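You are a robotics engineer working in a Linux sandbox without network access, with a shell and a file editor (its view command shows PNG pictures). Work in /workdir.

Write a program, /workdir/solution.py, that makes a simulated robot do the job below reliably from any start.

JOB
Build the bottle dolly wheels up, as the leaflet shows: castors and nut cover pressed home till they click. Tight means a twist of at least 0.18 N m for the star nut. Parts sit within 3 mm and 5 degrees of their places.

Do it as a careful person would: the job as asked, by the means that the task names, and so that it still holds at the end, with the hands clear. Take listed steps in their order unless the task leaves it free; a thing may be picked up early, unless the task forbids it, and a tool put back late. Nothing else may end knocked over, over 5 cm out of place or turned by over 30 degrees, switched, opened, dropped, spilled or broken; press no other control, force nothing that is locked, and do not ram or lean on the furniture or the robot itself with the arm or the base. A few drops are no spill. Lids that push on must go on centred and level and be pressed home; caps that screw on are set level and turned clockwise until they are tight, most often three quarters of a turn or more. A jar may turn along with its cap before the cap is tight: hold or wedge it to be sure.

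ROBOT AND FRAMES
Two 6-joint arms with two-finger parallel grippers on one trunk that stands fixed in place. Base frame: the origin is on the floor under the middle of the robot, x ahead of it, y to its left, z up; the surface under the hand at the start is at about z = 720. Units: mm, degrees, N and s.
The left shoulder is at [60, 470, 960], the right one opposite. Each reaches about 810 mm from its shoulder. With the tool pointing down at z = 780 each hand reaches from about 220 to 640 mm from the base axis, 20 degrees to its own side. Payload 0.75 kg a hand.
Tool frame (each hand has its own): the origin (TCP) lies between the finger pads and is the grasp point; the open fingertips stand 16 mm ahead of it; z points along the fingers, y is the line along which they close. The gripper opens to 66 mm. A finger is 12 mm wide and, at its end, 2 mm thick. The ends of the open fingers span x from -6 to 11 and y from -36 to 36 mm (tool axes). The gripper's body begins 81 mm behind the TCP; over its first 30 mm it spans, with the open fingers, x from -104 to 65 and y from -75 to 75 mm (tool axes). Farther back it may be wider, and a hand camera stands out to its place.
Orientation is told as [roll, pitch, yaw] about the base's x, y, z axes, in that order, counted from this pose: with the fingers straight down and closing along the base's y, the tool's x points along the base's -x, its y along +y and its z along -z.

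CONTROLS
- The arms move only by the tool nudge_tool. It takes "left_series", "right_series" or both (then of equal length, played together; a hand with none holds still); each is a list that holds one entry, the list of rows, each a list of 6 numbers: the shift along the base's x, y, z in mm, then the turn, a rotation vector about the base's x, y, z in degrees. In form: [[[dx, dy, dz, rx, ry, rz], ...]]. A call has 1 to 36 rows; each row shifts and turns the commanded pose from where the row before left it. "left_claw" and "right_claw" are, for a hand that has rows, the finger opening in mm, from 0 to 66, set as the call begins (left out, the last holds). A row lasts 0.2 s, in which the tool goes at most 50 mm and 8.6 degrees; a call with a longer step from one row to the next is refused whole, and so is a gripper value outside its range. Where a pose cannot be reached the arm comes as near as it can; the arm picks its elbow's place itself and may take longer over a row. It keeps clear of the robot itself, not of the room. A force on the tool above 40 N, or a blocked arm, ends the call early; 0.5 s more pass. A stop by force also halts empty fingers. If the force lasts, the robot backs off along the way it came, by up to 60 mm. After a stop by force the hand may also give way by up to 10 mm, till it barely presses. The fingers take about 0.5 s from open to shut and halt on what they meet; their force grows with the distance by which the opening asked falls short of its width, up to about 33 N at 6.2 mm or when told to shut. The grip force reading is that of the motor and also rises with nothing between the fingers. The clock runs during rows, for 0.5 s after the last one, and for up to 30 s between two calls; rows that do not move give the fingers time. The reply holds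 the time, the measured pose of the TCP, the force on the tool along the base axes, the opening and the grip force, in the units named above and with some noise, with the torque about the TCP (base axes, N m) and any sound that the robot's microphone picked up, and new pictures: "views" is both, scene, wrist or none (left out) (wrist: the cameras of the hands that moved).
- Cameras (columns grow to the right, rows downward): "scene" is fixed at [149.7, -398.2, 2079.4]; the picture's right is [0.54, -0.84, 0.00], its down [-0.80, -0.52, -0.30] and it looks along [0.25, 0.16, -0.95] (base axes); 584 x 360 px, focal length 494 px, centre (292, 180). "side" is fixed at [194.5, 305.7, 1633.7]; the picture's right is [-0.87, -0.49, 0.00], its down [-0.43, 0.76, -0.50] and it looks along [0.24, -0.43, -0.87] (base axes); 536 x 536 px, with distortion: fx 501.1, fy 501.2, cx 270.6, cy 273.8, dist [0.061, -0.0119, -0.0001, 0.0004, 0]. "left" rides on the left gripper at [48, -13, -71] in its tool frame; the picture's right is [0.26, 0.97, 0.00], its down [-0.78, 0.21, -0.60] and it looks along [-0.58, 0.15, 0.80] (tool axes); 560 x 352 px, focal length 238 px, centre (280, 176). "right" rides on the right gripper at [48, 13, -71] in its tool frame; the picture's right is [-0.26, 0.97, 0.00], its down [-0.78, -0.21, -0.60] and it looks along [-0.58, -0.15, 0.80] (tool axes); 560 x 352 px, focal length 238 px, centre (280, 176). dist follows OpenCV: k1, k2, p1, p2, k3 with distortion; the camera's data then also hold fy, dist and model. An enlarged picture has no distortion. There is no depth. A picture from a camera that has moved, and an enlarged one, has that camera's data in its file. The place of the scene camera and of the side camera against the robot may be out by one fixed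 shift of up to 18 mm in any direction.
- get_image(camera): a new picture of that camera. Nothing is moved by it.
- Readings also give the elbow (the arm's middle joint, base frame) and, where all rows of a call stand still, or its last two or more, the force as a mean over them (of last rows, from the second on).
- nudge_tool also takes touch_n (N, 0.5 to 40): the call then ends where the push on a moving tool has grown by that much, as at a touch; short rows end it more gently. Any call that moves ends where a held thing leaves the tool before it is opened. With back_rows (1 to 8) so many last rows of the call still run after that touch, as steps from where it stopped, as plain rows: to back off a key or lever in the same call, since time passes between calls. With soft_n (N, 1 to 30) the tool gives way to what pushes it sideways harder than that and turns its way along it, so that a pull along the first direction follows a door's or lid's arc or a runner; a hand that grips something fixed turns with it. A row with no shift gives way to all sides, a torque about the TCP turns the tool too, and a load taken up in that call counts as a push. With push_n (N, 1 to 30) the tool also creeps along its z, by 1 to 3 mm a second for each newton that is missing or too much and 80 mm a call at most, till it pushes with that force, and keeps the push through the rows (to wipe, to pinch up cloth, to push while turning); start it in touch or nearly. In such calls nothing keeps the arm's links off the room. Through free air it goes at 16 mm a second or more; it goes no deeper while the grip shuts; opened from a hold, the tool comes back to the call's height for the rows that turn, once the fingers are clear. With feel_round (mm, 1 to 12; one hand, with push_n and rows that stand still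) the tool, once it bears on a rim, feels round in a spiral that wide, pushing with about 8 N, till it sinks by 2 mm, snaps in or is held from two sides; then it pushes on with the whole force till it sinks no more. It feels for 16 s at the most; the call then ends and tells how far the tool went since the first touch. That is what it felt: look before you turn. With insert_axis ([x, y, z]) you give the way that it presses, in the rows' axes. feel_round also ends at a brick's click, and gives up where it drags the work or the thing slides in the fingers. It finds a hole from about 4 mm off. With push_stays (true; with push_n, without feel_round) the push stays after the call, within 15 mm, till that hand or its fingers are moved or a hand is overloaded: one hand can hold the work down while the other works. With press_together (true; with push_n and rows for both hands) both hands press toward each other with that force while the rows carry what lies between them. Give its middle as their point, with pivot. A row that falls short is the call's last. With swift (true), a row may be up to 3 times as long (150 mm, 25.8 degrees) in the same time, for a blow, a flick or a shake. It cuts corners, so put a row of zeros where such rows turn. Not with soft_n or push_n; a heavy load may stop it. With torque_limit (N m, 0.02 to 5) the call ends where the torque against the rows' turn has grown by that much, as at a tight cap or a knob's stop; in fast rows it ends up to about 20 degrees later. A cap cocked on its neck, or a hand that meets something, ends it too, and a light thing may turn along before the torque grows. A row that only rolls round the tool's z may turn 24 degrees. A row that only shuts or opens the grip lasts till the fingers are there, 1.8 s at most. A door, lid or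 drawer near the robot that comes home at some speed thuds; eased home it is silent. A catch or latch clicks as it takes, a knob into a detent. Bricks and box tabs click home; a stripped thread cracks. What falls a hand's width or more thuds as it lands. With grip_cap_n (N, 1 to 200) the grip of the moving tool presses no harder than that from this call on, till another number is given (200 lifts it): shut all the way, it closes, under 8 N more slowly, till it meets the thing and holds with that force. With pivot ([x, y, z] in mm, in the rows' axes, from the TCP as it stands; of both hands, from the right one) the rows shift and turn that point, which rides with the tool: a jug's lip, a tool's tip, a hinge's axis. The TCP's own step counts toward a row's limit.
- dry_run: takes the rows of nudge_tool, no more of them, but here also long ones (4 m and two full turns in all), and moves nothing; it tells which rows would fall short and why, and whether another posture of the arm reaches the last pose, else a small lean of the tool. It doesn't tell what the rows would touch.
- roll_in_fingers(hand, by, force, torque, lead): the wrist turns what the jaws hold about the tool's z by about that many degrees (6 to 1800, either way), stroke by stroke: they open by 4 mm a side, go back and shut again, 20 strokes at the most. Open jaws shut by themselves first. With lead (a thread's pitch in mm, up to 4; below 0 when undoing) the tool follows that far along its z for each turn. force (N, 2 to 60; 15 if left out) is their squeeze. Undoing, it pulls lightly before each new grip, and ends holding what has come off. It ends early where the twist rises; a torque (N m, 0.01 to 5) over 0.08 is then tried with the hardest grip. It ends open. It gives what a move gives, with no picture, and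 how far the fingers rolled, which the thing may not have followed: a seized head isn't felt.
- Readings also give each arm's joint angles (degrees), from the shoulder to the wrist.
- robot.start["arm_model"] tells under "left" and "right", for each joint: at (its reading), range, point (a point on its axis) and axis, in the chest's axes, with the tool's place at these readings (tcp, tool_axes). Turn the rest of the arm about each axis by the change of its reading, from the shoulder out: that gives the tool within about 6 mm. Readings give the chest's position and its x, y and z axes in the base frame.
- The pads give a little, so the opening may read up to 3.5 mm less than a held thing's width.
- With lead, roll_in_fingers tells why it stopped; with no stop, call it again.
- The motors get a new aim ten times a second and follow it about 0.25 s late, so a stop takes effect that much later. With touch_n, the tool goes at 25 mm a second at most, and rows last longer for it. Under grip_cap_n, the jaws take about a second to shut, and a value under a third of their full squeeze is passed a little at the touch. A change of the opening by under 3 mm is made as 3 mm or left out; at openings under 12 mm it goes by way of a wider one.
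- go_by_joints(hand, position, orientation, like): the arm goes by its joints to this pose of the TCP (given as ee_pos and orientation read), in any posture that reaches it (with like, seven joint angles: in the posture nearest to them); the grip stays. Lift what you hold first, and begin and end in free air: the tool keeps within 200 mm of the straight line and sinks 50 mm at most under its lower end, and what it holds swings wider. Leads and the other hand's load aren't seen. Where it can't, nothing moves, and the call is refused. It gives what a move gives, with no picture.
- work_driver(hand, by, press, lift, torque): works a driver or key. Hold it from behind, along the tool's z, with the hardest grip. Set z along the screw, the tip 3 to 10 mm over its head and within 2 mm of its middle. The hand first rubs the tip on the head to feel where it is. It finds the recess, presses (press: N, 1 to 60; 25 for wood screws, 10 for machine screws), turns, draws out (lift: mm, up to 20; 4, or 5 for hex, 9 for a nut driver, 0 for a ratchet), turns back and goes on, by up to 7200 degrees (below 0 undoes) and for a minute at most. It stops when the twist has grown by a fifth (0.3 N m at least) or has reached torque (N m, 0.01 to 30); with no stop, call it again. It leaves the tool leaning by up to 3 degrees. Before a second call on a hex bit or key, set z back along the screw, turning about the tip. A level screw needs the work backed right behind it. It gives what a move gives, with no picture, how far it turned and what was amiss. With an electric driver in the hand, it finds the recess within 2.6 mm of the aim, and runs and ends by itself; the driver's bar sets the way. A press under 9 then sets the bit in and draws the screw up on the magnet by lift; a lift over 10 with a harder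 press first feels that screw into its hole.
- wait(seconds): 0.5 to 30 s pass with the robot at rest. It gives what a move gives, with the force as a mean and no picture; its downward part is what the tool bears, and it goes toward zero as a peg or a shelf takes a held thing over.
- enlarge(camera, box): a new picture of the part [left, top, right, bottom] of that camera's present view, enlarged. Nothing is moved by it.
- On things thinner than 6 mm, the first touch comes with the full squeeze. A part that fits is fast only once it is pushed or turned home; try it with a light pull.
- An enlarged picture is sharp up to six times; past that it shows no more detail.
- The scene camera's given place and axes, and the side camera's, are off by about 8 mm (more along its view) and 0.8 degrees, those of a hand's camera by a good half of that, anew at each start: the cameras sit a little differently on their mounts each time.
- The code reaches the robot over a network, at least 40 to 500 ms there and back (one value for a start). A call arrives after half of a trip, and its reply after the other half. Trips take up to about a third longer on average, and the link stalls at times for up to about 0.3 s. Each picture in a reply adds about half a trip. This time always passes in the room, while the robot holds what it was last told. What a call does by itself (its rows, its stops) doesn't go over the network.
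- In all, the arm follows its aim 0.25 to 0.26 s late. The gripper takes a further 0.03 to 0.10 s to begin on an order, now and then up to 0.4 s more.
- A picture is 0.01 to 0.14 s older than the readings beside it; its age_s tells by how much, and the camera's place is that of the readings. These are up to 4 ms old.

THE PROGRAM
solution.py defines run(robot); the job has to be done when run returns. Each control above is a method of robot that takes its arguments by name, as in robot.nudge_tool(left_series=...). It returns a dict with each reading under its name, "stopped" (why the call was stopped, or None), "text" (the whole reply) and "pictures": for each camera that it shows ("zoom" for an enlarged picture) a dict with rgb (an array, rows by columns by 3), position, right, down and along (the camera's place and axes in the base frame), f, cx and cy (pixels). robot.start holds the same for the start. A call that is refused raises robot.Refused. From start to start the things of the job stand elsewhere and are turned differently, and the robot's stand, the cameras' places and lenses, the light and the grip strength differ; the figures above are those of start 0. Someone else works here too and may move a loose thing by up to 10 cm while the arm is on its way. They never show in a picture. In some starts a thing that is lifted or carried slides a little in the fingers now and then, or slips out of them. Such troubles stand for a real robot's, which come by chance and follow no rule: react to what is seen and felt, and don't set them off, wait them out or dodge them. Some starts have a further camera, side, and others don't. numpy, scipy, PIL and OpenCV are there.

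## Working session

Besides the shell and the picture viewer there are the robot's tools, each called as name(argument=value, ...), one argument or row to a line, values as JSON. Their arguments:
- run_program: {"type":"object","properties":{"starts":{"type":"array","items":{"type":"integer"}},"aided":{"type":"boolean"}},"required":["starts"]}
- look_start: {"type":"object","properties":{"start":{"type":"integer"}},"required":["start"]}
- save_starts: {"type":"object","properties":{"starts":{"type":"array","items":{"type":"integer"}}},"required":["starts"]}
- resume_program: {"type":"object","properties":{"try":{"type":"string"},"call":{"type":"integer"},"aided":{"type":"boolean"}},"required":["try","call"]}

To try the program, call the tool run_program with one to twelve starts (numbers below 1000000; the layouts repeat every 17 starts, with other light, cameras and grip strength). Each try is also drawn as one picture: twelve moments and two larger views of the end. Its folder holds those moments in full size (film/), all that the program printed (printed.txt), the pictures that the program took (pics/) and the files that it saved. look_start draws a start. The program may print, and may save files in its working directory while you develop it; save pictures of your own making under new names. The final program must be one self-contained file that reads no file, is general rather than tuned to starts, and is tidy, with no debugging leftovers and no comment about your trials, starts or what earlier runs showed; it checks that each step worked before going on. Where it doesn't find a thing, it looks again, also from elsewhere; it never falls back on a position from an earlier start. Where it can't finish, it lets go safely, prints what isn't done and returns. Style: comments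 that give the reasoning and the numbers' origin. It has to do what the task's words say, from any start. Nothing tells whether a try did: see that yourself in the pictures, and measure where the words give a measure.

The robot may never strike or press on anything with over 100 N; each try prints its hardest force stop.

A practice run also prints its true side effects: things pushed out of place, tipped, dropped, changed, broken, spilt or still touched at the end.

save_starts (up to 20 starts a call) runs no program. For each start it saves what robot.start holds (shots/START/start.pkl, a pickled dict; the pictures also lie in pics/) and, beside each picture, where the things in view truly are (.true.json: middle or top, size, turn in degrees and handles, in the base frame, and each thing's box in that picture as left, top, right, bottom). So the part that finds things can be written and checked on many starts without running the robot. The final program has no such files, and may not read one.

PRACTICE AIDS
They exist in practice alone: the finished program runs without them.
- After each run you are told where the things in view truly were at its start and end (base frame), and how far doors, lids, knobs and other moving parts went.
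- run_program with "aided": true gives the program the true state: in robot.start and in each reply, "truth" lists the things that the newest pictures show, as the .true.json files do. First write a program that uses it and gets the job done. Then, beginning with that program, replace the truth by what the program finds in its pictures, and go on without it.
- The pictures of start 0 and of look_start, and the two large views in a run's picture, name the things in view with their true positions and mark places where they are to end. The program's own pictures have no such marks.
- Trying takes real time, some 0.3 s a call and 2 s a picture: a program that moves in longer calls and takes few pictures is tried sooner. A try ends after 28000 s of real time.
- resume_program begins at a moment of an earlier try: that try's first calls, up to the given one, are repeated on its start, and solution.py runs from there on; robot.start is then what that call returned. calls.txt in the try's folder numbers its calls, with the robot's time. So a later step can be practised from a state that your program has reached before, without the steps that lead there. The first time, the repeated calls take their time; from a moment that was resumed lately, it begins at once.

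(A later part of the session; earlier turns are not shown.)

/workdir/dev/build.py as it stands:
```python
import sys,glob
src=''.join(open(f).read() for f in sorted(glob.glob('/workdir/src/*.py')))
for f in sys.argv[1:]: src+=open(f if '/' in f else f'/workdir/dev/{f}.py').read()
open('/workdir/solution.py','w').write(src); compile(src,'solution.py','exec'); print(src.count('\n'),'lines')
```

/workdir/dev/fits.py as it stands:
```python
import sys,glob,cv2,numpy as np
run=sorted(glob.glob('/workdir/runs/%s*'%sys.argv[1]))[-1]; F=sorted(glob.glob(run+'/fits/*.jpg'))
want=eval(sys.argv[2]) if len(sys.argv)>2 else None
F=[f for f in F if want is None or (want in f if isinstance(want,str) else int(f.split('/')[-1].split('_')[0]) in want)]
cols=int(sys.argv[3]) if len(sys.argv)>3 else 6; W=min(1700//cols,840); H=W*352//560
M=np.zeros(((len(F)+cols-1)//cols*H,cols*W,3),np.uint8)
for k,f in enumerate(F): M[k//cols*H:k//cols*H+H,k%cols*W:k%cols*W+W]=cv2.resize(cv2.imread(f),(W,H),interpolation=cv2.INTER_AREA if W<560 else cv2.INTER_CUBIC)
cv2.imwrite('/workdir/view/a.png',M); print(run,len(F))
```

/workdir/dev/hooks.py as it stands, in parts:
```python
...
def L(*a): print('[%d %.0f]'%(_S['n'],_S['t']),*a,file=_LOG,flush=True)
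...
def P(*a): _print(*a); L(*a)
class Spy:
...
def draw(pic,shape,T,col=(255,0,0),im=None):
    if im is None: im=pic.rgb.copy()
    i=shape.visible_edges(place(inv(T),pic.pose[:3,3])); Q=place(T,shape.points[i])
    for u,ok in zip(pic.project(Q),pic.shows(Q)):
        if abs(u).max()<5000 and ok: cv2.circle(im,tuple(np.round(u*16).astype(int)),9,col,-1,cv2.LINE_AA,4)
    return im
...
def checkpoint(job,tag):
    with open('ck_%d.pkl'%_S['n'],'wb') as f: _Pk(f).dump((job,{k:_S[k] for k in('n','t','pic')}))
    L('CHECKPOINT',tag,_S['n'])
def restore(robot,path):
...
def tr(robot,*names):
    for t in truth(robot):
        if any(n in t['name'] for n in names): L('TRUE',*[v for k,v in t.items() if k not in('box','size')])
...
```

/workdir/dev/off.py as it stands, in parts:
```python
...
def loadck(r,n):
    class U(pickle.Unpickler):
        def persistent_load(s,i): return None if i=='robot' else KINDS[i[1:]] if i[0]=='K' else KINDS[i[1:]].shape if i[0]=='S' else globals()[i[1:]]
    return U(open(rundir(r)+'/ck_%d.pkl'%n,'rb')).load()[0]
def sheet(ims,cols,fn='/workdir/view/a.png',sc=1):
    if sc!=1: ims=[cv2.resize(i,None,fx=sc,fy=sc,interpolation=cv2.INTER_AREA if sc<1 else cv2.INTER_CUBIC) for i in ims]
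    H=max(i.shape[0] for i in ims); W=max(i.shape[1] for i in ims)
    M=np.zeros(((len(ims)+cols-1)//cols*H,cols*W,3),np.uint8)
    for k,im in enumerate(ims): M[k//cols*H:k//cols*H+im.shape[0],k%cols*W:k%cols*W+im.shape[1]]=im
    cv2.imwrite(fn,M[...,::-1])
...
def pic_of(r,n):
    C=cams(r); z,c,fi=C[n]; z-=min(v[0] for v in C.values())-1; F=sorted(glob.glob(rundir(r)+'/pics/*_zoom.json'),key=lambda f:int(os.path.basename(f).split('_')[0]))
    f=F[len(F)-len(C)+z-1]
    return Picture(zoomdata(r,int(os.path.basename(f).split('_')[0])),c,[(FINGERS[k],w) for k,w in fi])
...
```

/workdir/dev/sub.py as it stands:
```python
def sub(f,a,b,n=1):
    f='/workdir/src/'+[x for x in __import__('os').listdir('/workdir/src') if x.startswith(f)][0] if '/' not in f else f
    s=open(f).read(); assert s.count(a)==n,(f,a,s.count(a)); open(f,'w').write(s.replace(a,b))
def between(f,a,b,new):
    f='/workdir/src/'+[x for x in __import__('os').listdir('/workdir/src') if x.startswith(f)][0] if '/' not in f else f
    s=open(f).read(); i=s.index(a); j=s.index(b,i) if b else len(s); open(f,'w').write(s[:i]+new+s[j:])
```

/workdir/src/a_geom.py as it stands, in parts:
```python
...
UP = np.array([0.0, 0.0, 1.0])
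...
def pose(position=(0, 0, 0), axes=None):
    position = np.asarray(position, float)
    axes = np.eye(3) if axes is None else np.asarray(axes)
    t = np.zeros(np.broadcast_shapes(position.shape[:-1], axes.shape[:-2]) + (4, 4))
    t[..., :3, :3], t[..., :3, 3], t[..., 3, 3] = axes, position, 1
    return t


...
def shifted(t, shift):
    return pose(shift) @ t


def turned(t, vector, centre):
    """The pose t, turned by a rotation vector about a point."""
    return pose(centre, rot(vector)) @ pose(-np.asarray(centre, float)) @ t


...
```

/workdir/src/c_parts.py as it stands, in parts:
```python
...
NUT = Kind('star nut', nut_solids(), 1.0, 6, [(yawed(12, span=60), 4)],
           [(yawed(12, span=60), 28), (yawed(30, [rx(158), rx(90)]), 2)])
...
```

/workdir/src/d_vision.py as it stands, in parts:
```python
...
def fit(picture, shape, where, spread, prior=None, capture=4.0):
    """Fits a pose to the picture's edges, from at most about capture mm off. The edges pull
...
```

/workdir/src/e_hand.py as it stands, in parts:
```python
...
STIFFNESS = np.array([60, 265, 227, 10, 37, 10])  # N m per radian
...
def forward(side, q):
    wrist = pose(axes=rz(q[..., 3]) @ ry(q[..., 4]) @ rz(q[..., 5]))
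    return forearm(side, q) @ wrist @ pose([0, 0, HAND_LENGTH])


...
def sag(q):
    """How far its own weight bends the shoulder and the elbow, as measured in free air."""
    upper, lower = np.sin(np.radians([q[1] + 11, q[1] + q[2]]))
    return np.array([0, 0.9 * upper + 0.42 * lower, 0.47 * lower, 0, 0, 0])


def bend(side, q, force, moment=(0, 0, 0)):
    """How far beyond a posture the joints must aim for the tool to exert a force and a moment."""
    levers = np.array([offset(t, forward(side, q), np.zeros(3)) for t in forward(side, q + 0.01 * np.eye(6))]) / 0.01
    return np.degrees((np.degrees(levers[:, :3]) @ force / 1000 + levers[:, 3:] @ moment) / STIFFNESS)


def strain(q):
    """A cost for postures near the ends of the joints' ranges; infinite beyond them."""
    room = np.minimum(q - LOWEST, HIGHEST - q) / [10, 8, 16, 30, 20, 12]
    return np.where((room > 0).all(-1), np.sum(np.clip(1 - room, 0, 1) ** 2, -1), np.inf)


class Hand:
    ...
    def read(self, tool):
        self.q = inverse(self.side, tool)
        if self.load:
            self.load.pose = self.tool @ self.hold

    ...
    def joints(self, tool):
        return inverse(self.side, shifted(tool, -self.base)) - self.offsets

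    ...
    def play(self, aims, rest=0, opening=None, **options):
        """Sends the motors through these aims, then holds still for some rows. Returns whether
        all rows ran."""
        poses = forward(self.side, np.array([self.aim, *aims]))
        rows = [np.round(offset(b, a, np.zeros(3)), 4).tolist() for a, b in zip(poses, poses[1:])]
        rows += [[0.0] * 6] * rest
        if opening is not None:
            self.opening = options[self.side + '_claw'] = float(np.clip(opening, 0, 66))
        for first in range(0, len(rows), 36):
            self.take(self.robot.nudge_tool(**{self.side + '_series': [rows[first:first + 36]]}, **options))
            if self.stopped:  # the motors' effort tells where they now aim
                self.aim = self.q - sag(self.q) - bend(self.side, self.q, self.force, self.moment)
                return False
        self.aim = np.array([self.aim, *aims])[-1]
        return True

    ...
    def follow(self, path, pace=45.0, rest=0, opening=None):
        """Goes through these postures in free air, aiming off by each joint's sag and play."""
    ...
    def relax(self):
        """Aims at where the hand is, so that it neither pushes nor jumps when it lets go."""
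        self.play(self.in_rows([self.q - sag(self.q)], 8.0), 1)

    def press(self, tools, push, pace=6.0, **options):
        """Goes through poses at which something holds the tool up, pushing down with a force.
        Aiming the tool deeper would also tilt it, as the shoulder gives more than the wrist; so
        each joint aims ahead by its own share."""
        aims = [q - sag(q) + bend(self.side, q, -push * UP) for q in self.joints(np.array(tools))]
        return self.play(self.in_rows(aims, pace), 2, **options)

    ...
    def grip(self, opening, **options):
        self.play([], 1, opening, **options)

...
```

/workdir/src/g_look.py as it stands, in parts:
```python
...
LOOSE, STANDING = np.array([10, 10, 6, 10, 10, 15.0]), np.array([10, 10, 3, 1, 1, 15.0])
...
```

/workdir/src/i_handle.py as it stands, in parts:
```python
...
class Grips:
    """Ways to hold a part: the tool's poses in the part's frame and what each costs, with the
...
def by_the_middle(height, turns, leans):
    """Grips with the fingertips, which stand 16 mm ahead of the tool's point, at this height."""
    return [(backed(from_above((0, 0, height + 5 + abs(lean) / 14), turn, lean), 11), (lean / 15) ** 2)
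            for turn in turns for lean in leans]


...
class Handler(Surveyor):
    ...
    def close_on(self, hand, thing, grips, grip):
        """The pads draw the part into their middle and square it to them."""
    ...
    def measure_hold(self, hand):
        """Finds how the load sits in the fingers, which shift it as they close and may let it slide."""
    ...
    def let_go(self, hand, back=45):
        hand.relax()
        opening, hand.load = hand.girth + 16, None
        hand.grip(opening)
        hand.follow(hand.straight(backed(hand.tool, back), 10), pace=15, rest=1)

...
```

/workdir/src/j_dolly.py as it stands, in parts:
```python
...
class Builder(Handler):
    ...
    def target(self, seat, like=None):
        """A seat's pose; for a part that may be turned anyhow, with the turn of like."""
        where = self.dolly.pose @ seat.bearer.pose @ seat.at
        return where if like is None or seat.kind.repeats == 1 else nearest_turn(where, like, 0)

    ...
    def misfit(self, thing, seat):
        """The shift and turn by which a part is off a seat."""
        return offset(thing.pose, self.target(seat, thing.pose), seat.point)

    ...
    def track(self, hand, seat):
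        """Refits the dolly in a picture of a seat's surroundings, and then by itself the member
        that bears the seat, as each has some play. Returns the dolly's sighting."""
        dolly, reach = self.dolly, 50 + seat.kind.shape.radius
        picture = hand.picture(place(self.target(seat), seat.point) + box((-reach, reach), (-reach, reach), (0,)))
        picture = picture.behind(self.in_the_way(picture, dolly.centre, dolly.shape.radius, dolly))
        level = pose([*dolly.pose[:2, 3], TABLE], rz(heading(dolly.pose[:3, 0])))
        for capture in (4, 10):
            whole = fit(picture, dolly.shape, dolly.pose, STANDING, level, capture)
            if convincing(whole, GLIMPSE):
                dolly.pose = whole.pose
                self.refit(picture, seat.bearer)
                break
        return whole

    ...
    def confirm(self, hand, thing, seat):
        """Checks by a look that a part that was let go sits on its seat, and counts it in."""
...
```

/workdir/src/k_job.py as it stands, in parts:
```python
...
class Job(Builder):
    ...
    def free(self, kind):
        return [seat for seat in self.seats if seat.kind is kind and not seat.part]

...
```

```bash
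cd /workdir; cat runs/031_start6/dev.log | sed 's/  */ /g' | cut -c1-150 | awk '/take_aim/{p=1} p' | grep -v "shifted\|nudge r 7 "
```

```text
[512 711] > take_aim right star nut
[513 718] nudge r 32 [168.9 264.7 36.8 5.7 -40.8 210.1] -> [410.8, -146.8, 817.9] F [0.3, 0.2, 1.2] M [-0.05, 0.08, 0.06] w 45.1 
[514 718] fit#252 nut e0.65 c0.95 s0.96 [ 411.1 -149.9 808. ] yaw -87.1 tilt 0.8 px/mm 5.8
[515 718] fit#253 t_dolly e0.62 c0.98 s0.42 [402.7 -73.2 745.4] yaw -126.6 tilt 1.2 px/mm 2.3
[515 718] fit#254 t_hub e0.54 c1.00 s0.11 [409.8 -64.9 745.3] yaw -126.3 tilt 1.2 px/mm 2.3
[515 718] mis [ 0.28 -86.97 35.62 -1.1 -1.48 0.03]
[516 720] nudge r 2 [-0.9 87.6 -0.1 1.5 1.5 -0.4] -> [405.4, -62.7, 811.5] F [-2.4, -4.4, 0.7] M [0.02, -0.01, 0.05] w 45.1 
[518 724] lined up [-0.18 -0.75 -6.01 0.1 -0.18 0.24] step [ 0.16 0.2 -5.97]
[519 724] fit#255 nut e0.67 c0.96 s0.96 [411.1 -62.4 786.8] yaw -87.2 tilt 0.9 px/mm 5.8
[520 724] fit#256 t_dolly e0.70 c0.97 s0.40 [402.3 -75.8 745.7] yaw -126.4 tilt 2.1 px/mm 2.0
[520 724] fit#257 t_hub e0.83 c1.00 s0.08 [409.7 -65.9 745.3] yaw -127.6 tilt 2.1 px/mm 2.1
[520 724] mis [ 0.44 2.98 14.48 1.66 -1.34 -0.05]
[524 733] lined up [ 0.68 -0.13 -4.17 0.02 -0.15 0.47] step [ 0.12 0.15 -4.17]
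[525 733] fit#258 nut e0.66 c0.96 s0.96 [410.1 -64.9 785.3] yaw -87.4 tilt 2.1 px/mm 5.8
[526 733] fit#259 t_dolly e0.68 c0.98 s0.38 [402.3 -75.6 746. ] yaw -126.5 tilt 1.9 px/mm 2.1
[526 733] fit#260 t_hub e0.84 c0.99 s0.09 [409.6 -65.7 745.6] yaw -126.7 tilt 1.9 px/mm 2.1
[526 733] mis [-0.66 -0.12 12.59 -0.2 0.07 0. ]
[527 733] TRUE dolly hub [411.0, -64.0, 745.0] -145.0 0 [720.0, 771.0]
[527 733] TRUE star nut [412.0, -64.0, 784.0] 123.0 1 [773.0, 795.0]
[527 733] CHECKPOINT lined 527
[528 735] nudge r 4 [ 0.1 0.1 -5.6 0. 0. 0. ] -> [409.3, -62.2, 791.2] F [-4.4, -5.5, 7.4] M [-0.19, 0.15, 0.03] w 45.1 
[529 737] nudge r 5 [-8.2 -7.6 -5.1 -1.4 1.9 -0.8] -> [408.8, -62.7, 791.3] F [4.1, 2.8, 7.3] M [-0.03, -0.34, 0.04] w 45.1 
[530 737] fit#261 nut e0.66 c0.97 s0.96 [409.1 -66.4 781. ] yaw -87.9 tilt 0.8 px/mm 5.8
[531 737] fit#262 t_dolly e0.67 c0.98 s0.37 [401.7 -76.5 745.7] yaw -126.3 tilt 2.0 px/mm 2.1
[531 737] fit#263 t_hub e0.86 c0.99 s0.09 [409.1 -66.5 745.3] yaw -126.4 tilt 2.0 px/mm 2.2
[531 737] mis [-1.04 -0.38 8.71 0.82 -0.91 -0.01]
[532 737] TRUE dolly hub [411.0, -65.0, 745.0] -145.0 0 [720.0, 771.0]
[532 737] TRUE star nut [411.0, -65.0, 780.0] 122.0 0 [769.0, 790.0]
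[533 744] nudge r 27 [ -4.6 4.9 -0.8 0.5 2.1 -61. ] -> [403.7, -64.9, 790.3] F [-2.7, -5.5, 8.1] M [0.32, -0.26, 0.12] w 45.1 
[534 744] fit#264 nut e0.66 c0.97 s0.96 [404.8 -69.4 780.3] yaw -149.3 tilt 1.2 px/mm 5.7
[535 744] fit#265 t_dolly e0.79 c0.99 s0.34 [397.8 -79.1 745.9] yaw -124.7 tilt 2.1 px/mm 2.2
[535 744] fit#266 t_hub e0.89 c1.00 s0.08 [404.7 -69.5 745.5] yaw -124.6 tilt 2.1 px/mm 2.2
[535 744] mis [-1.23 -1.03 7.86 0.59 -0.7 -0.01]
[536 744] TRUE dolly hub [406.0, -69.0, 745.0] -143.0 0 [720.0, 771.0]
[536 744] TRUE star nut [406.0, -69.0, 780.0] 60.0 0 [769.0, 790.0]
[536 744] > let_go right
[537 746] nudge r 3 [ 5.9 -0.4 14.1 0.9 -1.2 -0.7] -> [403.7, -65.0, 790.3] F [3.7, 4.4, 0.8] M [-0.09, 0.09, 0.03] w 45.1 
[538 747] nudge r 1 [0. 0. 0. 0. 0. 0.] {'right_claw': 61.1} -> [402.8, -66.4, 788.4] F [2.9, 2.7, -2.0] M [-0.03, -0.04, 0.01] w 61.0 
[540 749] TRUE dolly hub [406.0, -69.0, 745.0] -143.0 0 [720.0, 771.0]
[540 749] TRUE star nut [406.0, -69.0, 780.0] 60.0 0 [769.0, 790.0]
[540 749] CHECKPOINT put 540
[541 750] nudge r 3 [-2.4 5.6 27.9 -0.1 1.6 0.4] {'right_claw': 66.0} -> [387.5, -57.3, 856.2] F [-0.2, 0.4, -2.7] M [0.04, -0.1, -0.05] w 66.0 
[542 750] fit#267 nut e0.74 c0.79 s1.00 [404.9 -69.9 780.9] yaw -150.5 tilt 1.6 px/mm 3.7
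[543 750] True
[544 750] fit#268 t_dolly e0.68 c0.98 s0.54 [397.8 -79.7 745.9] yaw -124.7 tilt 2.4 px/mm 2.1
[544 750] fit#269 t_hub e0.89 c0.99 s0.11 [405. -70. 745.5] yaw -124.7 tilt 2.4 px/mm 2.1
[544 750] [-1.13 -0.58 8.33 1.47 -1.2 -0.04]
[545 754] nudge r 10 [ 22.2 -11.2 -24.3 -1. 14.4 59.3] {'right_claw': 62.0} -> [408.5, -63.9, 846.8] F [-4.4, -5.6, 0.0] M [0.05, -0.04, -0.06] w 62.1
[546 754] fit#270 nut e0.66 c0.87 s1.00 [404.7 -69.7 780.3] yaw -150.3 tilt 2.5 px/mm 4.1
[550 762] lined up [ 0.67 1.68 -22.67 0.26 0.02 -0.42] step [ 0.37 1.2 -22.7 ]
[551 764] nudge r 4 [ 0.4 1.2 -22.7 0. 0. 0. ] -> [405.3, -66.4, 787.5] F [-0.1, 0.8, 2.2] M [-0.03, 0.05, 0.04] w 62.1 
[552 766] nudge r 1 [0. 0. 0. 0. 0. 0.] {'right_claw': 0.0} -> [405.2, -66.5, 787.3] F [-1.1, -0.8, 3.9] M [0.18, 0.11, 0.07] w 45.1 
[553 766] fit#271 nut e0.55 c0.94 s0.97 [405. -69.9 780.7] yaw -149.8 tilt 0.4 px/mm 6.1
[554 766] fit#272 t_dolly e0.73 c0.92 s0.28 [397.8 -79.3 746.3] yaw -124.0 tilt 0.2 px/mm 1.9
[554 766] fit#273 t_hub e0.76 c1.00 s0.05 [404.6 -70.4 746.2] yaw -124.2 tilt 0.2 px/mm 2.0
[554 766] mis [-0.08 -1.16 7.49 -0.11 -0.37 0. ]
[555 766] TRUE dolly hub [406.0, -69.0, 745.0] -143.0 0 [720.0, 771.0]
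[555 766] TRUE star nut [406.0, -69.0, 780.0] 60.0 0 [769.0, 790.0]
[555 766] CHECKPOINT gripped 555
[556 771] nudge r 19 [ -3. -5.7 -12.4 -1.2 -0.1 -79.6] {'torque_limit': 0.25} -> [405.2, -65.8, 786.5] F [1.8, 1.4, 13.3] M [-0.07, 0.14, 0.14] w 45.1
[556 771] z [ 0.54 -1.57 7.06 -0.77 -0.69 0. ] lag [-0.35 0.7 0.76 0.56 0.04 -0.27]
[557 775] nudge r 19 [ -0.4 1.4 -0.5 -0.8 -1.1 -79.7] {'torque_limit': 0.25} -> [405.5, -65.5, 785.9] F [-1.7, -2.4, 11.4] M [0.19, -0.08, 0.08] w 44.
[557 775] z [-0.28 -2.11 6.49 -1.69 1.13 0. ] lag [-0.21 0.05 2.03 0.57 -1.67 0.09]
[558 780] nudge r 19 [ 0.7 -1. -0.3 -1.6 -0.2 -79.5] {'torque_limit': 0.25} -> [405.8, -66.2, 784.6] F [1.7, 0.3, 12.6] M [-0.02, -0.09, 0.13] w 45.1 
[558 780] z [-1.2 -1.65 5.28 0.31 3.11 0.02] lag [ 0.04 -0.36 2.62 -0.33 -2.25 0.82]
[559 781] TEXT stopped in row 3 (right hand): the torque grew by the amount asked; the commanded pose is now the measured one
[559 781] nudge r 19 [ -0.5 -2.4 -1.3 -1.2 0. -79.1] {'torque_limit': 0.25} -> [406.2, -66.0, 784.4] F [2.5, 3.2, 4.0] M [-0.07, 0.24, -0.08] w 45.1 s
[559 781] z [-0.92 -1.57 5.12 -0.19 3.56 0.04] lag [-0.01 -0.59 0.12 -1.11 0.89 -0.44]
[560 781] TRUE dolly hub [406.0, -69.0, 745.0] -143.0 0 [720.0, 771.0]
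[560 781] TRUE star nut [406.0, -69.0, 778.0] -179.0 0 [767.0, 788.0]
[560 781] CHECKPOINT stop 560
[561 782] nudge r 3 [0. 0. 0. 0. 0. 0.] -> [406.2, -66.0, 784.4] F [1.8, 3.1, 3.1] M [-0.14, 0.17, -0.1] w 45.1 
[562 784] nudge r 8 [ -1.9 2.7 -6.2 0.9 0.5 -10.7] -> [407.0, -64.9, 784.0] F [2.7, 1.0, 7.4] M [-0.29, 0.24, 0.13] w 44.9 
[563 784] TRUE dolly hub [407.0, -68.0, 745.0] -143.0 0 [720.0, 771.0]
[563 784] TRUE star nut [407.0, -68.0, 778.0] 171.0 0 [767.0, 788.0]
[564 787] nudge r 8 [-1.9 -2.9 -8.8 -0.2 0.1 -9.9] -> [407.0, -64.9, 783.6] F [1.1, -0.5, 13.8] M [-0.27, 0.26, 0.1] w 44.9 
[565 787] TRUE dolly hub [407.0, -67.0, 745.0] -143.0 0 [720.0, 771.0]
[565 787] TRUE star nut [407.0, -67.0, 778.0] 162.0 0 [767.0, 788.0]
[566 790] nudge r 8 [-3.2 -4. -8.7 -0.7 -0.1 -9.5] -> [406.8, -64.7, 783.3] F [0.3, -1.3, 17.8] M [-0.21, 0.34, 0.09] w 44.9 
[567 790] TRUE dolly hub [407.0, -67.0, 745.0] -143.0 0 [720.0, 771.0]
[567 790] TRUE star nut [407.0, -67.0, 778.0] 152.0 0 [767.0, 788.0]
[568 792] nudge r 8 [-4. -3.8 -8.5 -0.8 -0.3 -9.9] -> [406.4, -64.6, 782.8] F [-0.7, -2.3, 19.8] M [0.02, 0.28, 0.1] w 44.9 
[569 792] TRUE dolly hub [407.0, -67.0, 745.0] -143.0 0 [720.0, 771.0]
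[569 792] TRUE star nut [407.0, -67.0, 778.0] 142.0 0 [767.0, 788.0]
[570 794] nudge r 8 [ -5.4 -3.1 -8.6 -1.2 -0.5 -10.1] -> [406.2, -64.4, 782.2] F [2.0, 0.6, 25.6] M [-0.07, 0.18, 0.1] w 45.1 
[571 794] TRUE dolly hub [407.0, -67.0, 745.0] -143.0 0 [720.0, 771.0]
[571 794] TRUE star nut [407.0, -67.0, 777.0] 132.0 0 [767.0, 788.0]
[571 794] > let_go right
[572 797] nudge r 8 [18.6 21.1 46.2 4.6 -5.5 -0.2] -> [406.0, -61.3, 782.7] F [0.4, 1.3, 1.6] M [-0.34, 0.66, 0.09] w 45.1 
[573 798] nudge r 1 [0. 0. 0. 0. 0. 0.] {'right_claw': 61.1} -> [407.6, -60.6, 782.8] F [0.8, 0.2, -1.6] M [-0.02, 0.07, 0.08] w 61.0 
```

```bash
cd /workdir; python3 dev/fits.py 031 '[268,272]' 2
```

```text
/workdir/runs/031_start6 2
```

View /workdir/view/a.png

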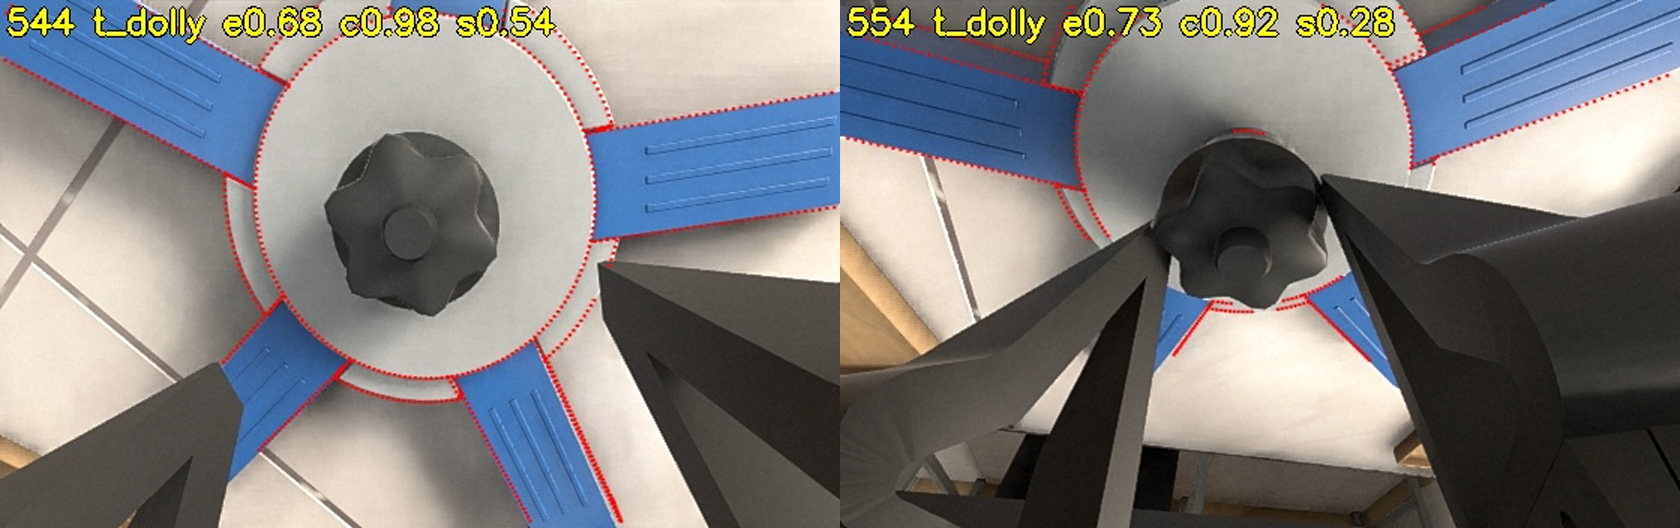

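```bash
cd /workdir; python3 - <<'E'
exec(open('dev/sub.py').read())
sub('e_','''            if self.stopped:  # the motors' effort tells where they now aim
                self.aim = self.q - sag(self.q) - bend(self.side, self.q, self.force, self.moment)
''','''            if self.stopped:  # the robot then aims at where the hand is
                self.aim = self.q
''')
between('e_','def bend(','def strain','''def bend(side, q, force):
    """How far beyond a posture the joints must aim for the tool to push with a force there."""
    levers = (forward(side, q + 0.01 * np.eye(6)) - forward(side, q))[:, :3, 3] / np.radians(0.01)
    return np.degrees(levers @ force / 1000 / STIFFNESS)


''')
sub('j_',"dolly.pose, STANDING, level, capture)","dolly.pose, (10, 10, 1, 0.1, 0.1, 15), level, capture)")
E
cat > dev/m7.py <<'E'

def run(robot):
    robot=Spy(robot); b=restore(robot,'/workdir/runs/031_start6/ck_555.pkl'); h=b.right
    try:
        seat=b.free(NUT)[0]; nut=h.load
        G=Grips(45,62,by_the_middle(1,range(0,360,5),(0,)))
        for stroke in range(4):
            if stroke:
                nut.pose=b.target(seat,nut.pose)@pose(UP*b.misfit(nut,seat)[2])
                k=np.argmin(np.abs(h.joints(nut.pose@G.tools)[:,5]+160))
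                h.follow([h.joints(nut.pose@G.tools[k])],rest=1)
                b.close_on(h,nut,G,G.tools[k]); b.measure_hold(h); b.track(h,seat); tr(robot,'star','hub'); checkpoint(b,'gripped')
            axis,tool=nut.pose[:3,3],h.tool
            for part in range(8):
                h.press([shifted(turned(tool,-a*UP,axis),-3.0*a/360*UP) for a in np.arange(part*40,part*40+41,8)],16,pace=20)
                L('z',b.misfit(nut,seat),'lag',h.aim-h.q)
                if stroke==2 or part==7: tr(robot,'star','hub')
                if h.moment[2]>0.3: break
            if h.moment[2]>0.3:
                checkpoint(b,'stop'); h.play([],3); a=part*40+40
                for push in (10,16,22,28,34):
                    h.press([shifted(turned(tool,-x*UP,axis),-3.0*x/360*UP) for x in (a,a+5,a+10)],push); a+=10; tr(robot,'star','hub')
                break
            h.relax(); h.load=None; h.grip(62)
        b.let_go(h); tr(robot,'star','hub'); b.confirm(h,nut,seat); checkpoint(b,'done')
    except Setback as e: P('gave up',e)
E
python3 dev/build.py hooks m7
```

```text
2007 lines
```

resume_program(
  try="031_start6",
  call=555,
  aided=true,
)

```text
start 6: the program ran to its end; ended at 894 s after 80 calls; force stops 0; side effects: none; picture: runs/032_start6/film.png
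truly, at the start (base frame, mm): dolly hub middle [393.0, -65.0, 745.0], turned 80.0 degrees; dolly arm middle [250.0, 179.0, 736.0], turned -76.0 degrees; dolly arm middle [304.0, 193.0, 736.0], turned -76.0 degrees; dolly arm middle [359.0, 207.0, 736.0], turned -76.0 degrees; dolly arm middle [413.0, 220.0, 736.0], turned -76.0 degrees; dolly arm middle [467.0, 234.0, 736.0], turned -76.0 degrees; clamp plate middle [277.0, -301.0, 731.0], turned -48.0 degrees; star nut middle [238.0, -412.0, 734.0], turned -90.0 degrees; nut cover middle [308.0, -412.0, 729.0], turned -90.0 degrees; castor middle [385.0, -290.0, 755.0], turned 0.0 degrees; castor middle [385.0, -352.0, 755.0], turned 0.0 degrees; castor middle [519.0, -270.0, 741.0], turned 50.0 degrees; castor middle [521.0, -376.0, 738.0], turned -36.0 degrees; castor middle [455.0, -383.0, 755.0], turned 0.0 degrees; second castor wheel middle [393.0, -352.0, 778.0], turned to -0.0 degrees (shut 0.0, open 360.0); first castor wheel middle [393.0, -290.0, 778.0], turned to 0.0 degrees (shut 0.0, open 360.0)
truly, at the end (base frame, mm): dolly hub middle [395.0, -63.0, 746.0], turned -155.0 degrees; dolly arm middle [317.0, -20.0, 733.0], turned 152.0 degrees; dolly arm middle [412.0, 25.0, 733.0], turned 79.0 degrees; dolly arm middle [433.0, -142.0, 733.0], turned -64.0 degrees; dolly arm middle [483.0, -52.0, 733.0], turned 7.0 degrees; dolly arm middle [331.0, -124.0, 733.0], turned -135.0 degrees; clamp plate middle [394.0, -62.0, 754.0], turned -24.0 degrees; star nut middle [395.0, -63.0, 772.0], turned 91.0 degrees; nut cover middle [307.0, -411.0, 729.0], turned -90.0 degrees; castor middle [385.0, -289.0, 755.0], turned 0.0 degrees; castor middle [385.0, -351.0, 755.0], turned 0.0 degrees; castor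 middle [519.0, -270.0, 741.0], turned 50.0 degrees; castor middle [521.0, -376.0, 738.0], turned -36.0 degrees; castor middle [455.0, -382.0, 755.0], turned 0.0 degrees; first castor wheel middle [393.0, -289.0, 778.0], turned to 0.0 degrees (shut 0.0, open 360.0); dolly arm tray middle [358.0, 208.0, 726.0], turned -76.0 degrees
truly, parts that move: second castor wheel turns from 0 (shut) to 360 (open) degrees: -0 at the start, -0 to -0 on the way, 0 at the end; first castor wheel turns from 0 (shut) to 360 (open) degrees: 0 at the start, 0 to 0 on the way, 0 at the end; third castor wheel turns from 0 (shut) to 360 (open) degrees: -18.5 at the start, -18.5 to -18.3 on the way, -18.3 at the end
gave up lost track of the star nut
```

```bash
cd /workdir; cat runs/032_start6/dev.log | sed 's/  */ /g; s/nudge r [0-9]* \[[^]]*\]//' | cut -c1-120 | grep -v "shifted\|t_hub"
```

```text
[556 768]  -> [405.2, -65.9, 787.0] F [2.1, 3.5, 13.0] M [-0.06, -0.02, 0.11] w 45.1 
[556 768] z [ 0.42 -1.11 7.6 -0.53 -0.49 0. ] lag [-0.21 0.56 0.89 0.08 -0.22 0.19]
[557 771]  -> [405.0, -65.7, 786.6] F [1.9, 4.5, 13.0] M [-0.22, 0.34, 0.09] w 45.1 
[557 771] z [ 0.28 -1.48 7.16 -0.82 -0.47 0. ] lag [-0.33 0.51 1.03 0.44 -0.31 -0.35]
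[558 773]  -> [405.1, -65.5, 786.2] F [0.3, 1.0, 10.7] M [0.12, 0.29, 0.08] w 44.9 
[558 773] z [ 0.09 -1.76 6.74 -0.95 -0.24 0.01] lag [-0.36 0.33 1.39 0.82 -0.71 -0.66]
[559 775]  -> [405.3, -65.8, 785.9] F [-1.5, -1.5, 11.4] M [0.23, 0.21, 0.05] w 44.9 
[559 775] z [-0.32 -2.23 6.45 -0.95 0.46 0. ] lag [-0.16 0.01 2.05 0.69 -1.65 -0.46]
[560 778]  -> [405.6, -66.0, 785.6] F [-1.9, -4.0, 11.8] M [0.35, -0.06, 0.12] w 44.9 
[560 778] z [-0.66 -2.15 6.19 -0.6 1.3 0. ] lag [ 0.19 -0.29 2.64 -0.02 -2.44 0.59]
[561 780]  -> [405.7, -66.2, 785.0] F [2.0, 0.4, 12.0] M [0.01, -0.02, 0.1] w 44.9 
[561 780] z [-0.75 -1.8 5.62 -0.11 1.24 0. ] lag [ 0.33 -0.15 2.27 -0.3 -2.02 0.83]
[562 782]  -> [405.5, -66.4, 784.7] F [-3.0, -2.8, 10.9] M [0.16, -0.16, 0.08] w 44.9 
[562 782] z [-0.77 -1.43 5.34 0.19 0.9 -0. ] lag [ 0.35 0.13 1.67 -0.48 -1.38 0.82]
[563 784]  -> [405.0, -66.5, 784.3] F [-1.0, -2.9, 10.0] M [0.11, -0.04, 0.12] w 44.9 
[563 784] z [-0.87 -1.21 4.96 0.22 0.65 -0. ] lag [ 0.29 0.33 1.22 -0.73 -0.92 1.36]
[564 784] TRUE dolly hub [406.0, -69.0, 745.0] -143.0 0 [720.0, 771.0]
[564 784] TRUE star nut [406.0, -69.0, 777.0] 100.0 0 [767.0, 788.0]
[565 786]  -> [404.6, -65.9, 785.6] F [-3.2, -4.7, -3.3] M [0.02, -0.16, -0.02] w 44.9 
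[566 787]  {'right_claw': 62.0} -> [405.8, -64.8, 786.7] F [-2.5, -2.7, -0.3] M [0.01, -0.02, 0.01] w 61.9 
[567 795]  -> [405.3, -61.6, 784.4] F [1.3, 3.1, -2.7] M [0.02, -0.04, -0.06] w 61.9 
[568 796]  -> [404.8, -61.4, 784.6] F [0.4, 1.9, -2.3] M [0.07, -0.06, -0.07] w 61.9 
[569 798]  {'right_claw': 0.0} -> [405.3, -62.1, 784.7] F [0.8, 1.8, -0.5] M [0.09, -0.09, -0.01] w 44.0 
[570 798] fit#274 nut e0.50 c0.95 s0.88 [402.4 -67.4 778.6] yaw -109.6 tilt 0.7 px/mm 5.9
[570 798] fit#275 nut e0.52 c0.95 s0.87 [402.5 -67.4 778.6] yaw -109.6 tilt 0.6 px/mm 5.9
[571 798] fit#276 t_dolly e0.70 c0.90 s0.31 [395.3 -76.7 746.5] yaw -124.4 tilt 0.0 px/mm 2.0
[571 798] mis [ 1.51 -0.95 5.65 -0.13 0.1 -0. ]
[572 798] TRUE dolly hub [404.0, -67.0, 746.0] -143.0 0 [720.0, 771.0]
[572 798] TRUE star nut [404.0, -67.0, 777.0] 100.0 0 [767.0, 788.0]
[572 798] CHECKPOINT gripped 572
[573 802]  -> [405.6, -63.6, 783.9] F [0.3, -1.0, 14.8] M [0.12, 0.17, 0.13] w 43.9 
[573 802] z [ 1.61 -1.45 5.34 -0.23 0.2 0. ] lag [ 0.01 0.63 0.83 0.06 -0.2 0.41]
[574 804]  -> [404.8, -65.2, 783.7] F [-2.6, -2.7, 15.1] M [0.23, -0.05, 0.1] w 43.9 
[574 804] z [ 1.13 -2.52 5.15 -0.64 0.24 0. ] lag [-0.08 0.55 1.02 0.37 -0.73 0.08]
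[575 806]  -> [403.3, -65.6, 783.5] F [-2.8, -4.4, 15.7] M [0.1, 0.04, 0.1] w 43.9 
[575 806] z [ 0.23 -2.74 4.96 -0.98 0.51 -0. ] lag [-0.13 0.31 1.52 0.37 -1.52 0.13]
[576 808]  -> [401.4, -64.7, 783.0] F [-3.0, -3.0, 14.2] M [0.09, 0.29, 0.09] w 43.9 
[576 808] z [-1.06 -2.04 4.46 -0.91 0.81 -0.01] lag [-0.14 0.2 1.7 0. -1.79 0.61]
[577 811]  -> [400.7, -63.1, 782.8] F [-3.0, -1.9, 14.6] M [0.15, 0.16, 0.1] w 43.9 
[577 811] z [-1.43 -1.03 4.26 -0.85 1.1 -0. ] lag [-0.09 0.01 2.11 -0.36 -2.15 0.94]
[578 813]  -> [401.4, -61.1, 782.3] F [1.6, 1.3, 14.3] M [-0.11, 0.11, 0.07] w 43.9 
[578 813] z [-0.82 0.34 3.75 -0.49 1.1 0. ] lag [-0.01 -0.04 2.18 -0.67 -1.83 0.98]
[579 815]  -> [402.6, -60.0, 782.0] F [-0.3, 1.2, 12.1] M [0.0, 0.03, 0.09] w 43.9 
[579 815] z [-0.11 1.02 3.45 -0.25 0.97 0. ] lag [ 0.03 0.04 2.01 -0.75 -1.39 1.45]
[580 817]  -> [404.1, -60.2, 781.6] F [1.9, 0.1, 11.7] M [0.01, 0.18, 0.11] w 43.9 
[580 817] z [ 0.69 0.85 3.04 -0.04 0.8 0. ] lag [ 0.09 0.22 1.63 -0.72 -0.84 0.98]
[581 817] TRUE dolly hub [404.0, -66.0, 745.0] -143.0 0 [720.0, 771.0]
[581 817] TRUE star nut [404.0, -66.0, 775.0] 141.0 0 [765.0, 786.0]
[582 819]  -> [405.3, -59.7, 782.2] F [0.6, -0.2, -0.2] M [-0.13, -0.03, -0.02] w 43.9 
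[583 820]  {'right_claw': 62.0} -> [405.1, -60.7, 782.5] F [-3.6, -3.8, 0.1] M [0.04, -0.02, -0.03] w 61.9 
[584 828]  -> [401.7, -59.4, 783.6] F [4.5, 6.1, -2.3] M [-0.06, -0.04, -0.02] w 61.9 
[585 830]  -> [401.4, -59.1, 783.9] F [3.2, 4.1, -2.3] M [-0.03, 0.03, -0.06] w 61.9 
[586 831]  {'right_claw': 0.0} -> [400.7, -59.1, 784.3] F [0.6, 0.6, -1.1] M [0.14, -0.07, -0.02] w 43.9 
[587 831] fit#278 nut e0.48 c0.90 s0.87 [396.3 -65.9 776.8] yaw -61.3 tilt 4.4 px/mm 5.8
[587 831] fit#279 nut e0.52 c0.90 s0.86 [395.9 -66.1 776.7] yaw -59.2 tilt 0.1 px/mm 5.8
[588 831] fit#280 t_dolly e0.40 c0.86 s0.29 [394.3 -75.2 742.1] yaw -123.7 tilt 0.0 px/mm 2.0
[588 831] fit#281 t_dolly e0.67 c0.88 s0.33 [389. -76.4 746.5] yaw -123.8 tilt 0.1 px/mm 2.0
[588 831] mis [ 3.75 2.42 3.56 -0.09 -0.01 0. ]
[589 831] TRUE dolly hub [397.0, -65.0, 746.0] -143.0 0 [720.0, 771.0]
[589 831] TRUE star nut [397.0, -65.0, 775.0] 151.0 0 [765.0, 786.0]
[589 831] CHECKPOINT gripped 589
[590 835]  -> [401.8, -61.8, 783.6] F [0.4, -0.7, 14.5] M [0.13, 0.05, 0.11] w 43.9 
[590 835] z [ 4.79 -0.11 3.37 -0.2 0.24 0. ] lag [ 0.28 0.73 0.65 -0.03 -0.24 0.62]
[591 835] TRUE dolly hub [398.0, -65.0, 745.0] -143.0 0 [720.0, 771.0]
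[591 835] TRUE star nut [398.0, -65.0, 775.0] 111.0 0 [764.0, 785.0]
[592 837]  -> [401.3, -63.9, 783.2] F [-3.0, -5.9, 12.8] M [0.43, -0.46, 0.15] w 43.9 
[592 837] z [ 4.43 -2.09 2.99 -0.53 0.08 0. ] lag [ 0.24 0.89 0.32 0.37 -0.31 0.6 ]
[593 837] TRUE dolly hub [399.0, -63.0, 745.0] -142.0 0 [720.0, 771.0]
[593 837] TRUE star nut [399.0, -63.0, 775.0] 71.0 0 [764.0, 785.0]
[594 840]  -> [399.0, -64.3, 782.8] F [-2.8, -4.3, 16.7] M [-0.04, 0.36, 0.11] w 43.9 
[594 840] z [ 2.31 -2.56 2.62 -1.11 0.29 0. ] lag [ 0.02 0.72 0.64 0.56 -1.14 0.1 ]
[595 840] TRUE dolly hub [399.0, -62.0, 745.0] -143.0 0 [720.0, 771.0]
[595 840] TRUE star nut [399.0, -62.0, 774.0] 31.0 0 [764.0, 785.0]
[596 842]  -> [395.8, -63.0, 782.4] F [-4.3, -5.8, 15.6] M [0.15, 0.51, 0.09] w 43.9 
[596 842] z [-0.77 -1.37 2.24 -1.29 0.75 -0. ] lag [-0.18 0.57 0.92 0.18 -1.74 0.37]
[597 842] TRUE dolly hub [400.0, -62.0, 745.0] -143.0 0 [720.0, 771.0]
[597 842] TRUE star nut [400.0, -62.0, 774.0] -8.0 0 [763.0, 785.0]
[598 845]  -> [393.8, -59.9, 781.9] F [-2.9, -1.3, 16.9] M [0.13, 0.26, 0.05] w 43.9 
[598 845] z [-2.71 1.57 1.74 -1.18 1.15 -0.01] lag [-0.35 0.24 1.53 -0.35 -2.17 0.54]
[599 845] TRUE dolly hub [400.0, -62.0, 745.0] -142.0 0 [720.0, 771.0]
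[599 845] TRUE star nut [400.0, -62.0, 774.0] -48.0 0 [763.0, 784.0]
[600 847]  -> [394.1, -56.5, 781.7] F [0.8, 2.3, 15.0] M [-0.6, 0.41, 0.05] w 43.9 
[600 847] z [-2.37 4.86 1.51 -0.69 1.01 -0. ] lag [-0.44 0.12 1.81 -0.64 -1.78 0.68]
[601 847] TRUE dolly hub [400.0, -62.0, 745.0] -142.0 0 [720.0, 771.0]
[601 847] TRUE star nut [400.0, -62.0, 773.0] -88.0 0 [763.0, 784.0]
[602 850]  -> [396.4, -55.4, 781.6] F [0.9, 1.8, 12.3] M [-0.4, 0.48, 0.12] w 43.9 
[602 850] z [-0.2 5.89 1.38 -0.31 0.81 0. ] lag [-0.3 0.1 1.89 -0.73 -1.32 1.16]
[603 850] TRUE dolly hub [400.0, -64.0, 746.0] -144.0 0 [720.0, 771.0]
[603 850] TRUE star nut [400.0, -64.0, 773.0] -128.0 0 [763.0, 784.0]
[604 852]  -> [400.2, -55.9, 781.2] F [2.8, 2.3, 13.1] M [0.2, 0.56, 0.08] w 43.9 
[604 852] z [ 3.41 5.56 0.94 0.37 0.51 -0. ] lag [ 0.08 0.27 1.53 -0.88 -0.35 0.61]
[605 852] TRUE dolly hub [400.0, -64.0, 745.0] -144.0 0 [720.0, 771.0]
[605 852] TRUE star nut [400.0, -64.0, 773.0] -169.0 0 [762.0, 783.0]
[606 854]  -> [400.1, -56.1, 781.5] F [-3.7, -4.0, -0.8] M [-0.09, -0.2, -0.04] w 43.9 
[607 855]  {'right_claw': 62.0} -> [399.6, -55.3, 781.6] F [-3.3, -3.3, -0.2] M [-0.02, -0.03, -0.06] w 61.9 
[608 863]  -> [397.0, -58.0, 779.5] F [3.4, 5.3, -1.0] M [-0.03, -0.01, -0.06] w 61.9 
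[609 865]  -> [396.0, -57.9, 779.8] F [4.6, 4.4, -2.2] M [0.07, 0.01, -0.06] w 61.9 
[610 866]  {'right_claw': 0.0} -> [396.7, -58.9, 779.8] F [2.2, 3.4, 0.3] M [0.13, 0.02, 0.01] w 44.4 
[611 866] fit#283 nut e0.55 c0.96 s0.96 [396.3 -62.7 774.2] yaw -18.4 tilt 0.3 px/mm 6.1
[612 866] fit#284 t_dolly e0.68 c0.90 s0.28 [388.9 -72. 746.9] yaw -125.5 tilt 0.1 px/mm 2.1
[612 866] mis [-0.07 -1.08 0.33 -0.2 0.26 0. ]
[613 866] TRUE dolly hub [398.0, -62.0, 746.0] -144.0 0 [720.0, 771.0]
[613 866] TRUE star nut [398.0, -62.0, 773.0] -168.0 0 [762.0, 783.0]
[613 866] CHECKPOINT gripped 613
[614 869]  -> [396.4, -58.9, 779.3] F [2.2, 2.8, 13.0] M [-0.27, 0.03, 0.08] w 44.4 
[614 869] z [-0.03 -0.93 0.11 0. 0.33 0. ] lag [-0.01 0.71 0.67 -0.01 0.09 0.9 ]
[615 872]  -> [396.6, -59.0, 778.8] F [3.4, 2.2, 12.9] M [-0.09, 0.05, 0.37] w 44.0 
[615 872] z [ 0.5 -1.31 -0.39 0.01 0.05 -0. ] lag [-0.07 0.68 0.69 0.34 0.11 1.47]
[615 872] CHECKPOINT stop 615
[616 873]  -> [396.6, -59.0, 778.8] F [2.2, 3.6, 12.9] M [-0.09, 0.05, 0.34] w 44.0 
[617 875]  -> [395.0, -58.2, 778.8] F [1.4, 1.2, 7.9] M [0.02, 0.07, 0.51] w 43.5 
[618 875] TRUE dolly hub [397.0, -62.0, 745.0] -148.0 0 [720.0, 771.0]
[618 875] TRUE star nut [397.0, -62.0, 772.0] 109.0 0 [762.0, 783.0]
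[619 878]  -> [393.7, -58.2, 778.4] F [1.0, 0.1, 10.7] M [0.05, -0.02, 0.61] w 43.5 
[620 878] TRUE dolly hub [396.0, -62.0, 745.0] -154.0 0 [720.0, 771.0]
[620 878] TRUE star nut [396.0, -62.0, 772.0] 100.0 0 [762.0, 783.0]
[621 880]  -> [394.1, -58.3, 778.0] F [1.5, 0.5, 16.3] M [0.02, 0.03, 0.76] w 43.5 
[622 880] TRUE dolly hub [396.0, -63.0, 745.0] -154.0 0 [720.0, 771.0]
[622 880] TRUE star nut [396.0, -63.0, 772.0] 94.0 0 [762.0, 783.0]
[623 882]  -> [394.2, -59.6, 776.1] F [0.9, -0.6, 20.3] M [0.06, 0.06, 0.76] w 44.4 
[624 882] TRUE dolly hub [395.0, -63.0, 745.0] -155.0 0 [720.0, 771.0]
[624 882] TRUE star nut [395.0, -63.0, 772.0] 91.0 0 [762.0, 783.0]
[625 885]  -> [394.2, -63.5, 773.6] F [0.6, 0.5, 26.6] M [0.04, 0.2, 0.64] w 44.0 
[626 885] TRUE dolly hub [395.0, -63.0, 745.0] -155.0 0 [720.0, 771.0]
[626 885] TRUE star nut [395.0, -63.0, 772.0] 91.0 0 [762.0, 783.0]
[626 885] > let_go right
[627 887]  -> [394.1, -63.8, 773.9] F [-0.1, 1.4, -0.3] M [0.14, -0.03, -0.13] w 44.0 
[628 888]  {'right_claw': 60.4} -> [394.4, -64.8, 773.9] F [-0.1, -0.2, -1.4] M [0.05, 0.01, -0.08] w 60.0 
[629 890]  -> [395.3, -65.4, 817.4] F [-0.8, 0.4, -2.2] M [0.09, -0.03, -0.06] w 60.0 
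[630 890] TRUE dolly hub [395.0, -63.0, 746.0] -155.0 0 [720.0, 771.0]
[630 890] TRUE star nut [395.0, -63.0, 772.0] 91.0 0 [762.0, 783.0]
[630 890] > confirm right star nut star nut
[631 890] fit#286 nut e0.62 c0.85 s1.00 [393.8 -64. 773.5] yaw -119.4 tilt 0.2 px/mm 4.3
[632 890] fit#287 t_dolly e0.43 c0.69 s0.37 [386.5 -73.2 746.3] yaw -124.5 tilt 0.0 px/mm 2.4
[632 890] fit#288 t_dolly e0.49 c0.95 s0.37 [384.8 -71.9 746.5] yaw -134.2 tilt 0.1 px/mm 2.4
[633 894]  {'right_claw': 66.0} -> [360.5, -26.1, 877.6] F [-2.7, -6.2, -0.4] M [0.09, 0.0, -0.05] w 66.0 
[634 894] fit#289 nut e0.73 c0.73 s1.00 [393.1 -63.5 773.8] yaw -119.0 tilt 1.2 px/mm 3.7
[635 894] fit#290 t_dolly e0.37 c0.66 s0.62 [385.8 -72.9 746.1] yaw -125.0 tilt 0.0 px/mm 2.0
[635 894] fit#291 t_dolly e0.40 c0.88 s0.62 [384.7 -72.1 745.6] yaw -132.8 tilt 0.0 px/mm 2.0
[635 894] SETBACK lost track of the star nut
[635 894] gave up lost track of the star nut
```

```bash
cd /workdir
cat > dev/t12.py <<'E'
exec(open('/workdir/dev/off.py').read())
ims=[]
for n,ck in ((570,572),(611,613)):
    b=loadck('032_start6',ck); p=pic_of('032_start6',n); nut=b.right.load
    s=fit(p,nut.shape,nut.pose,(3,3,3,4,4,4)); print(s.edges)
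    im=np.clip((p.rgb/255.)**0.55*330,0,255).astype(np.uint8); ims.append(draw(p,nut.shape,s.pose,im=im))
sheet(ims,2,sc=1.5)
E
python3 dev/t12.py
```

```text
0.5059510764139539
0.5563423701453248
```

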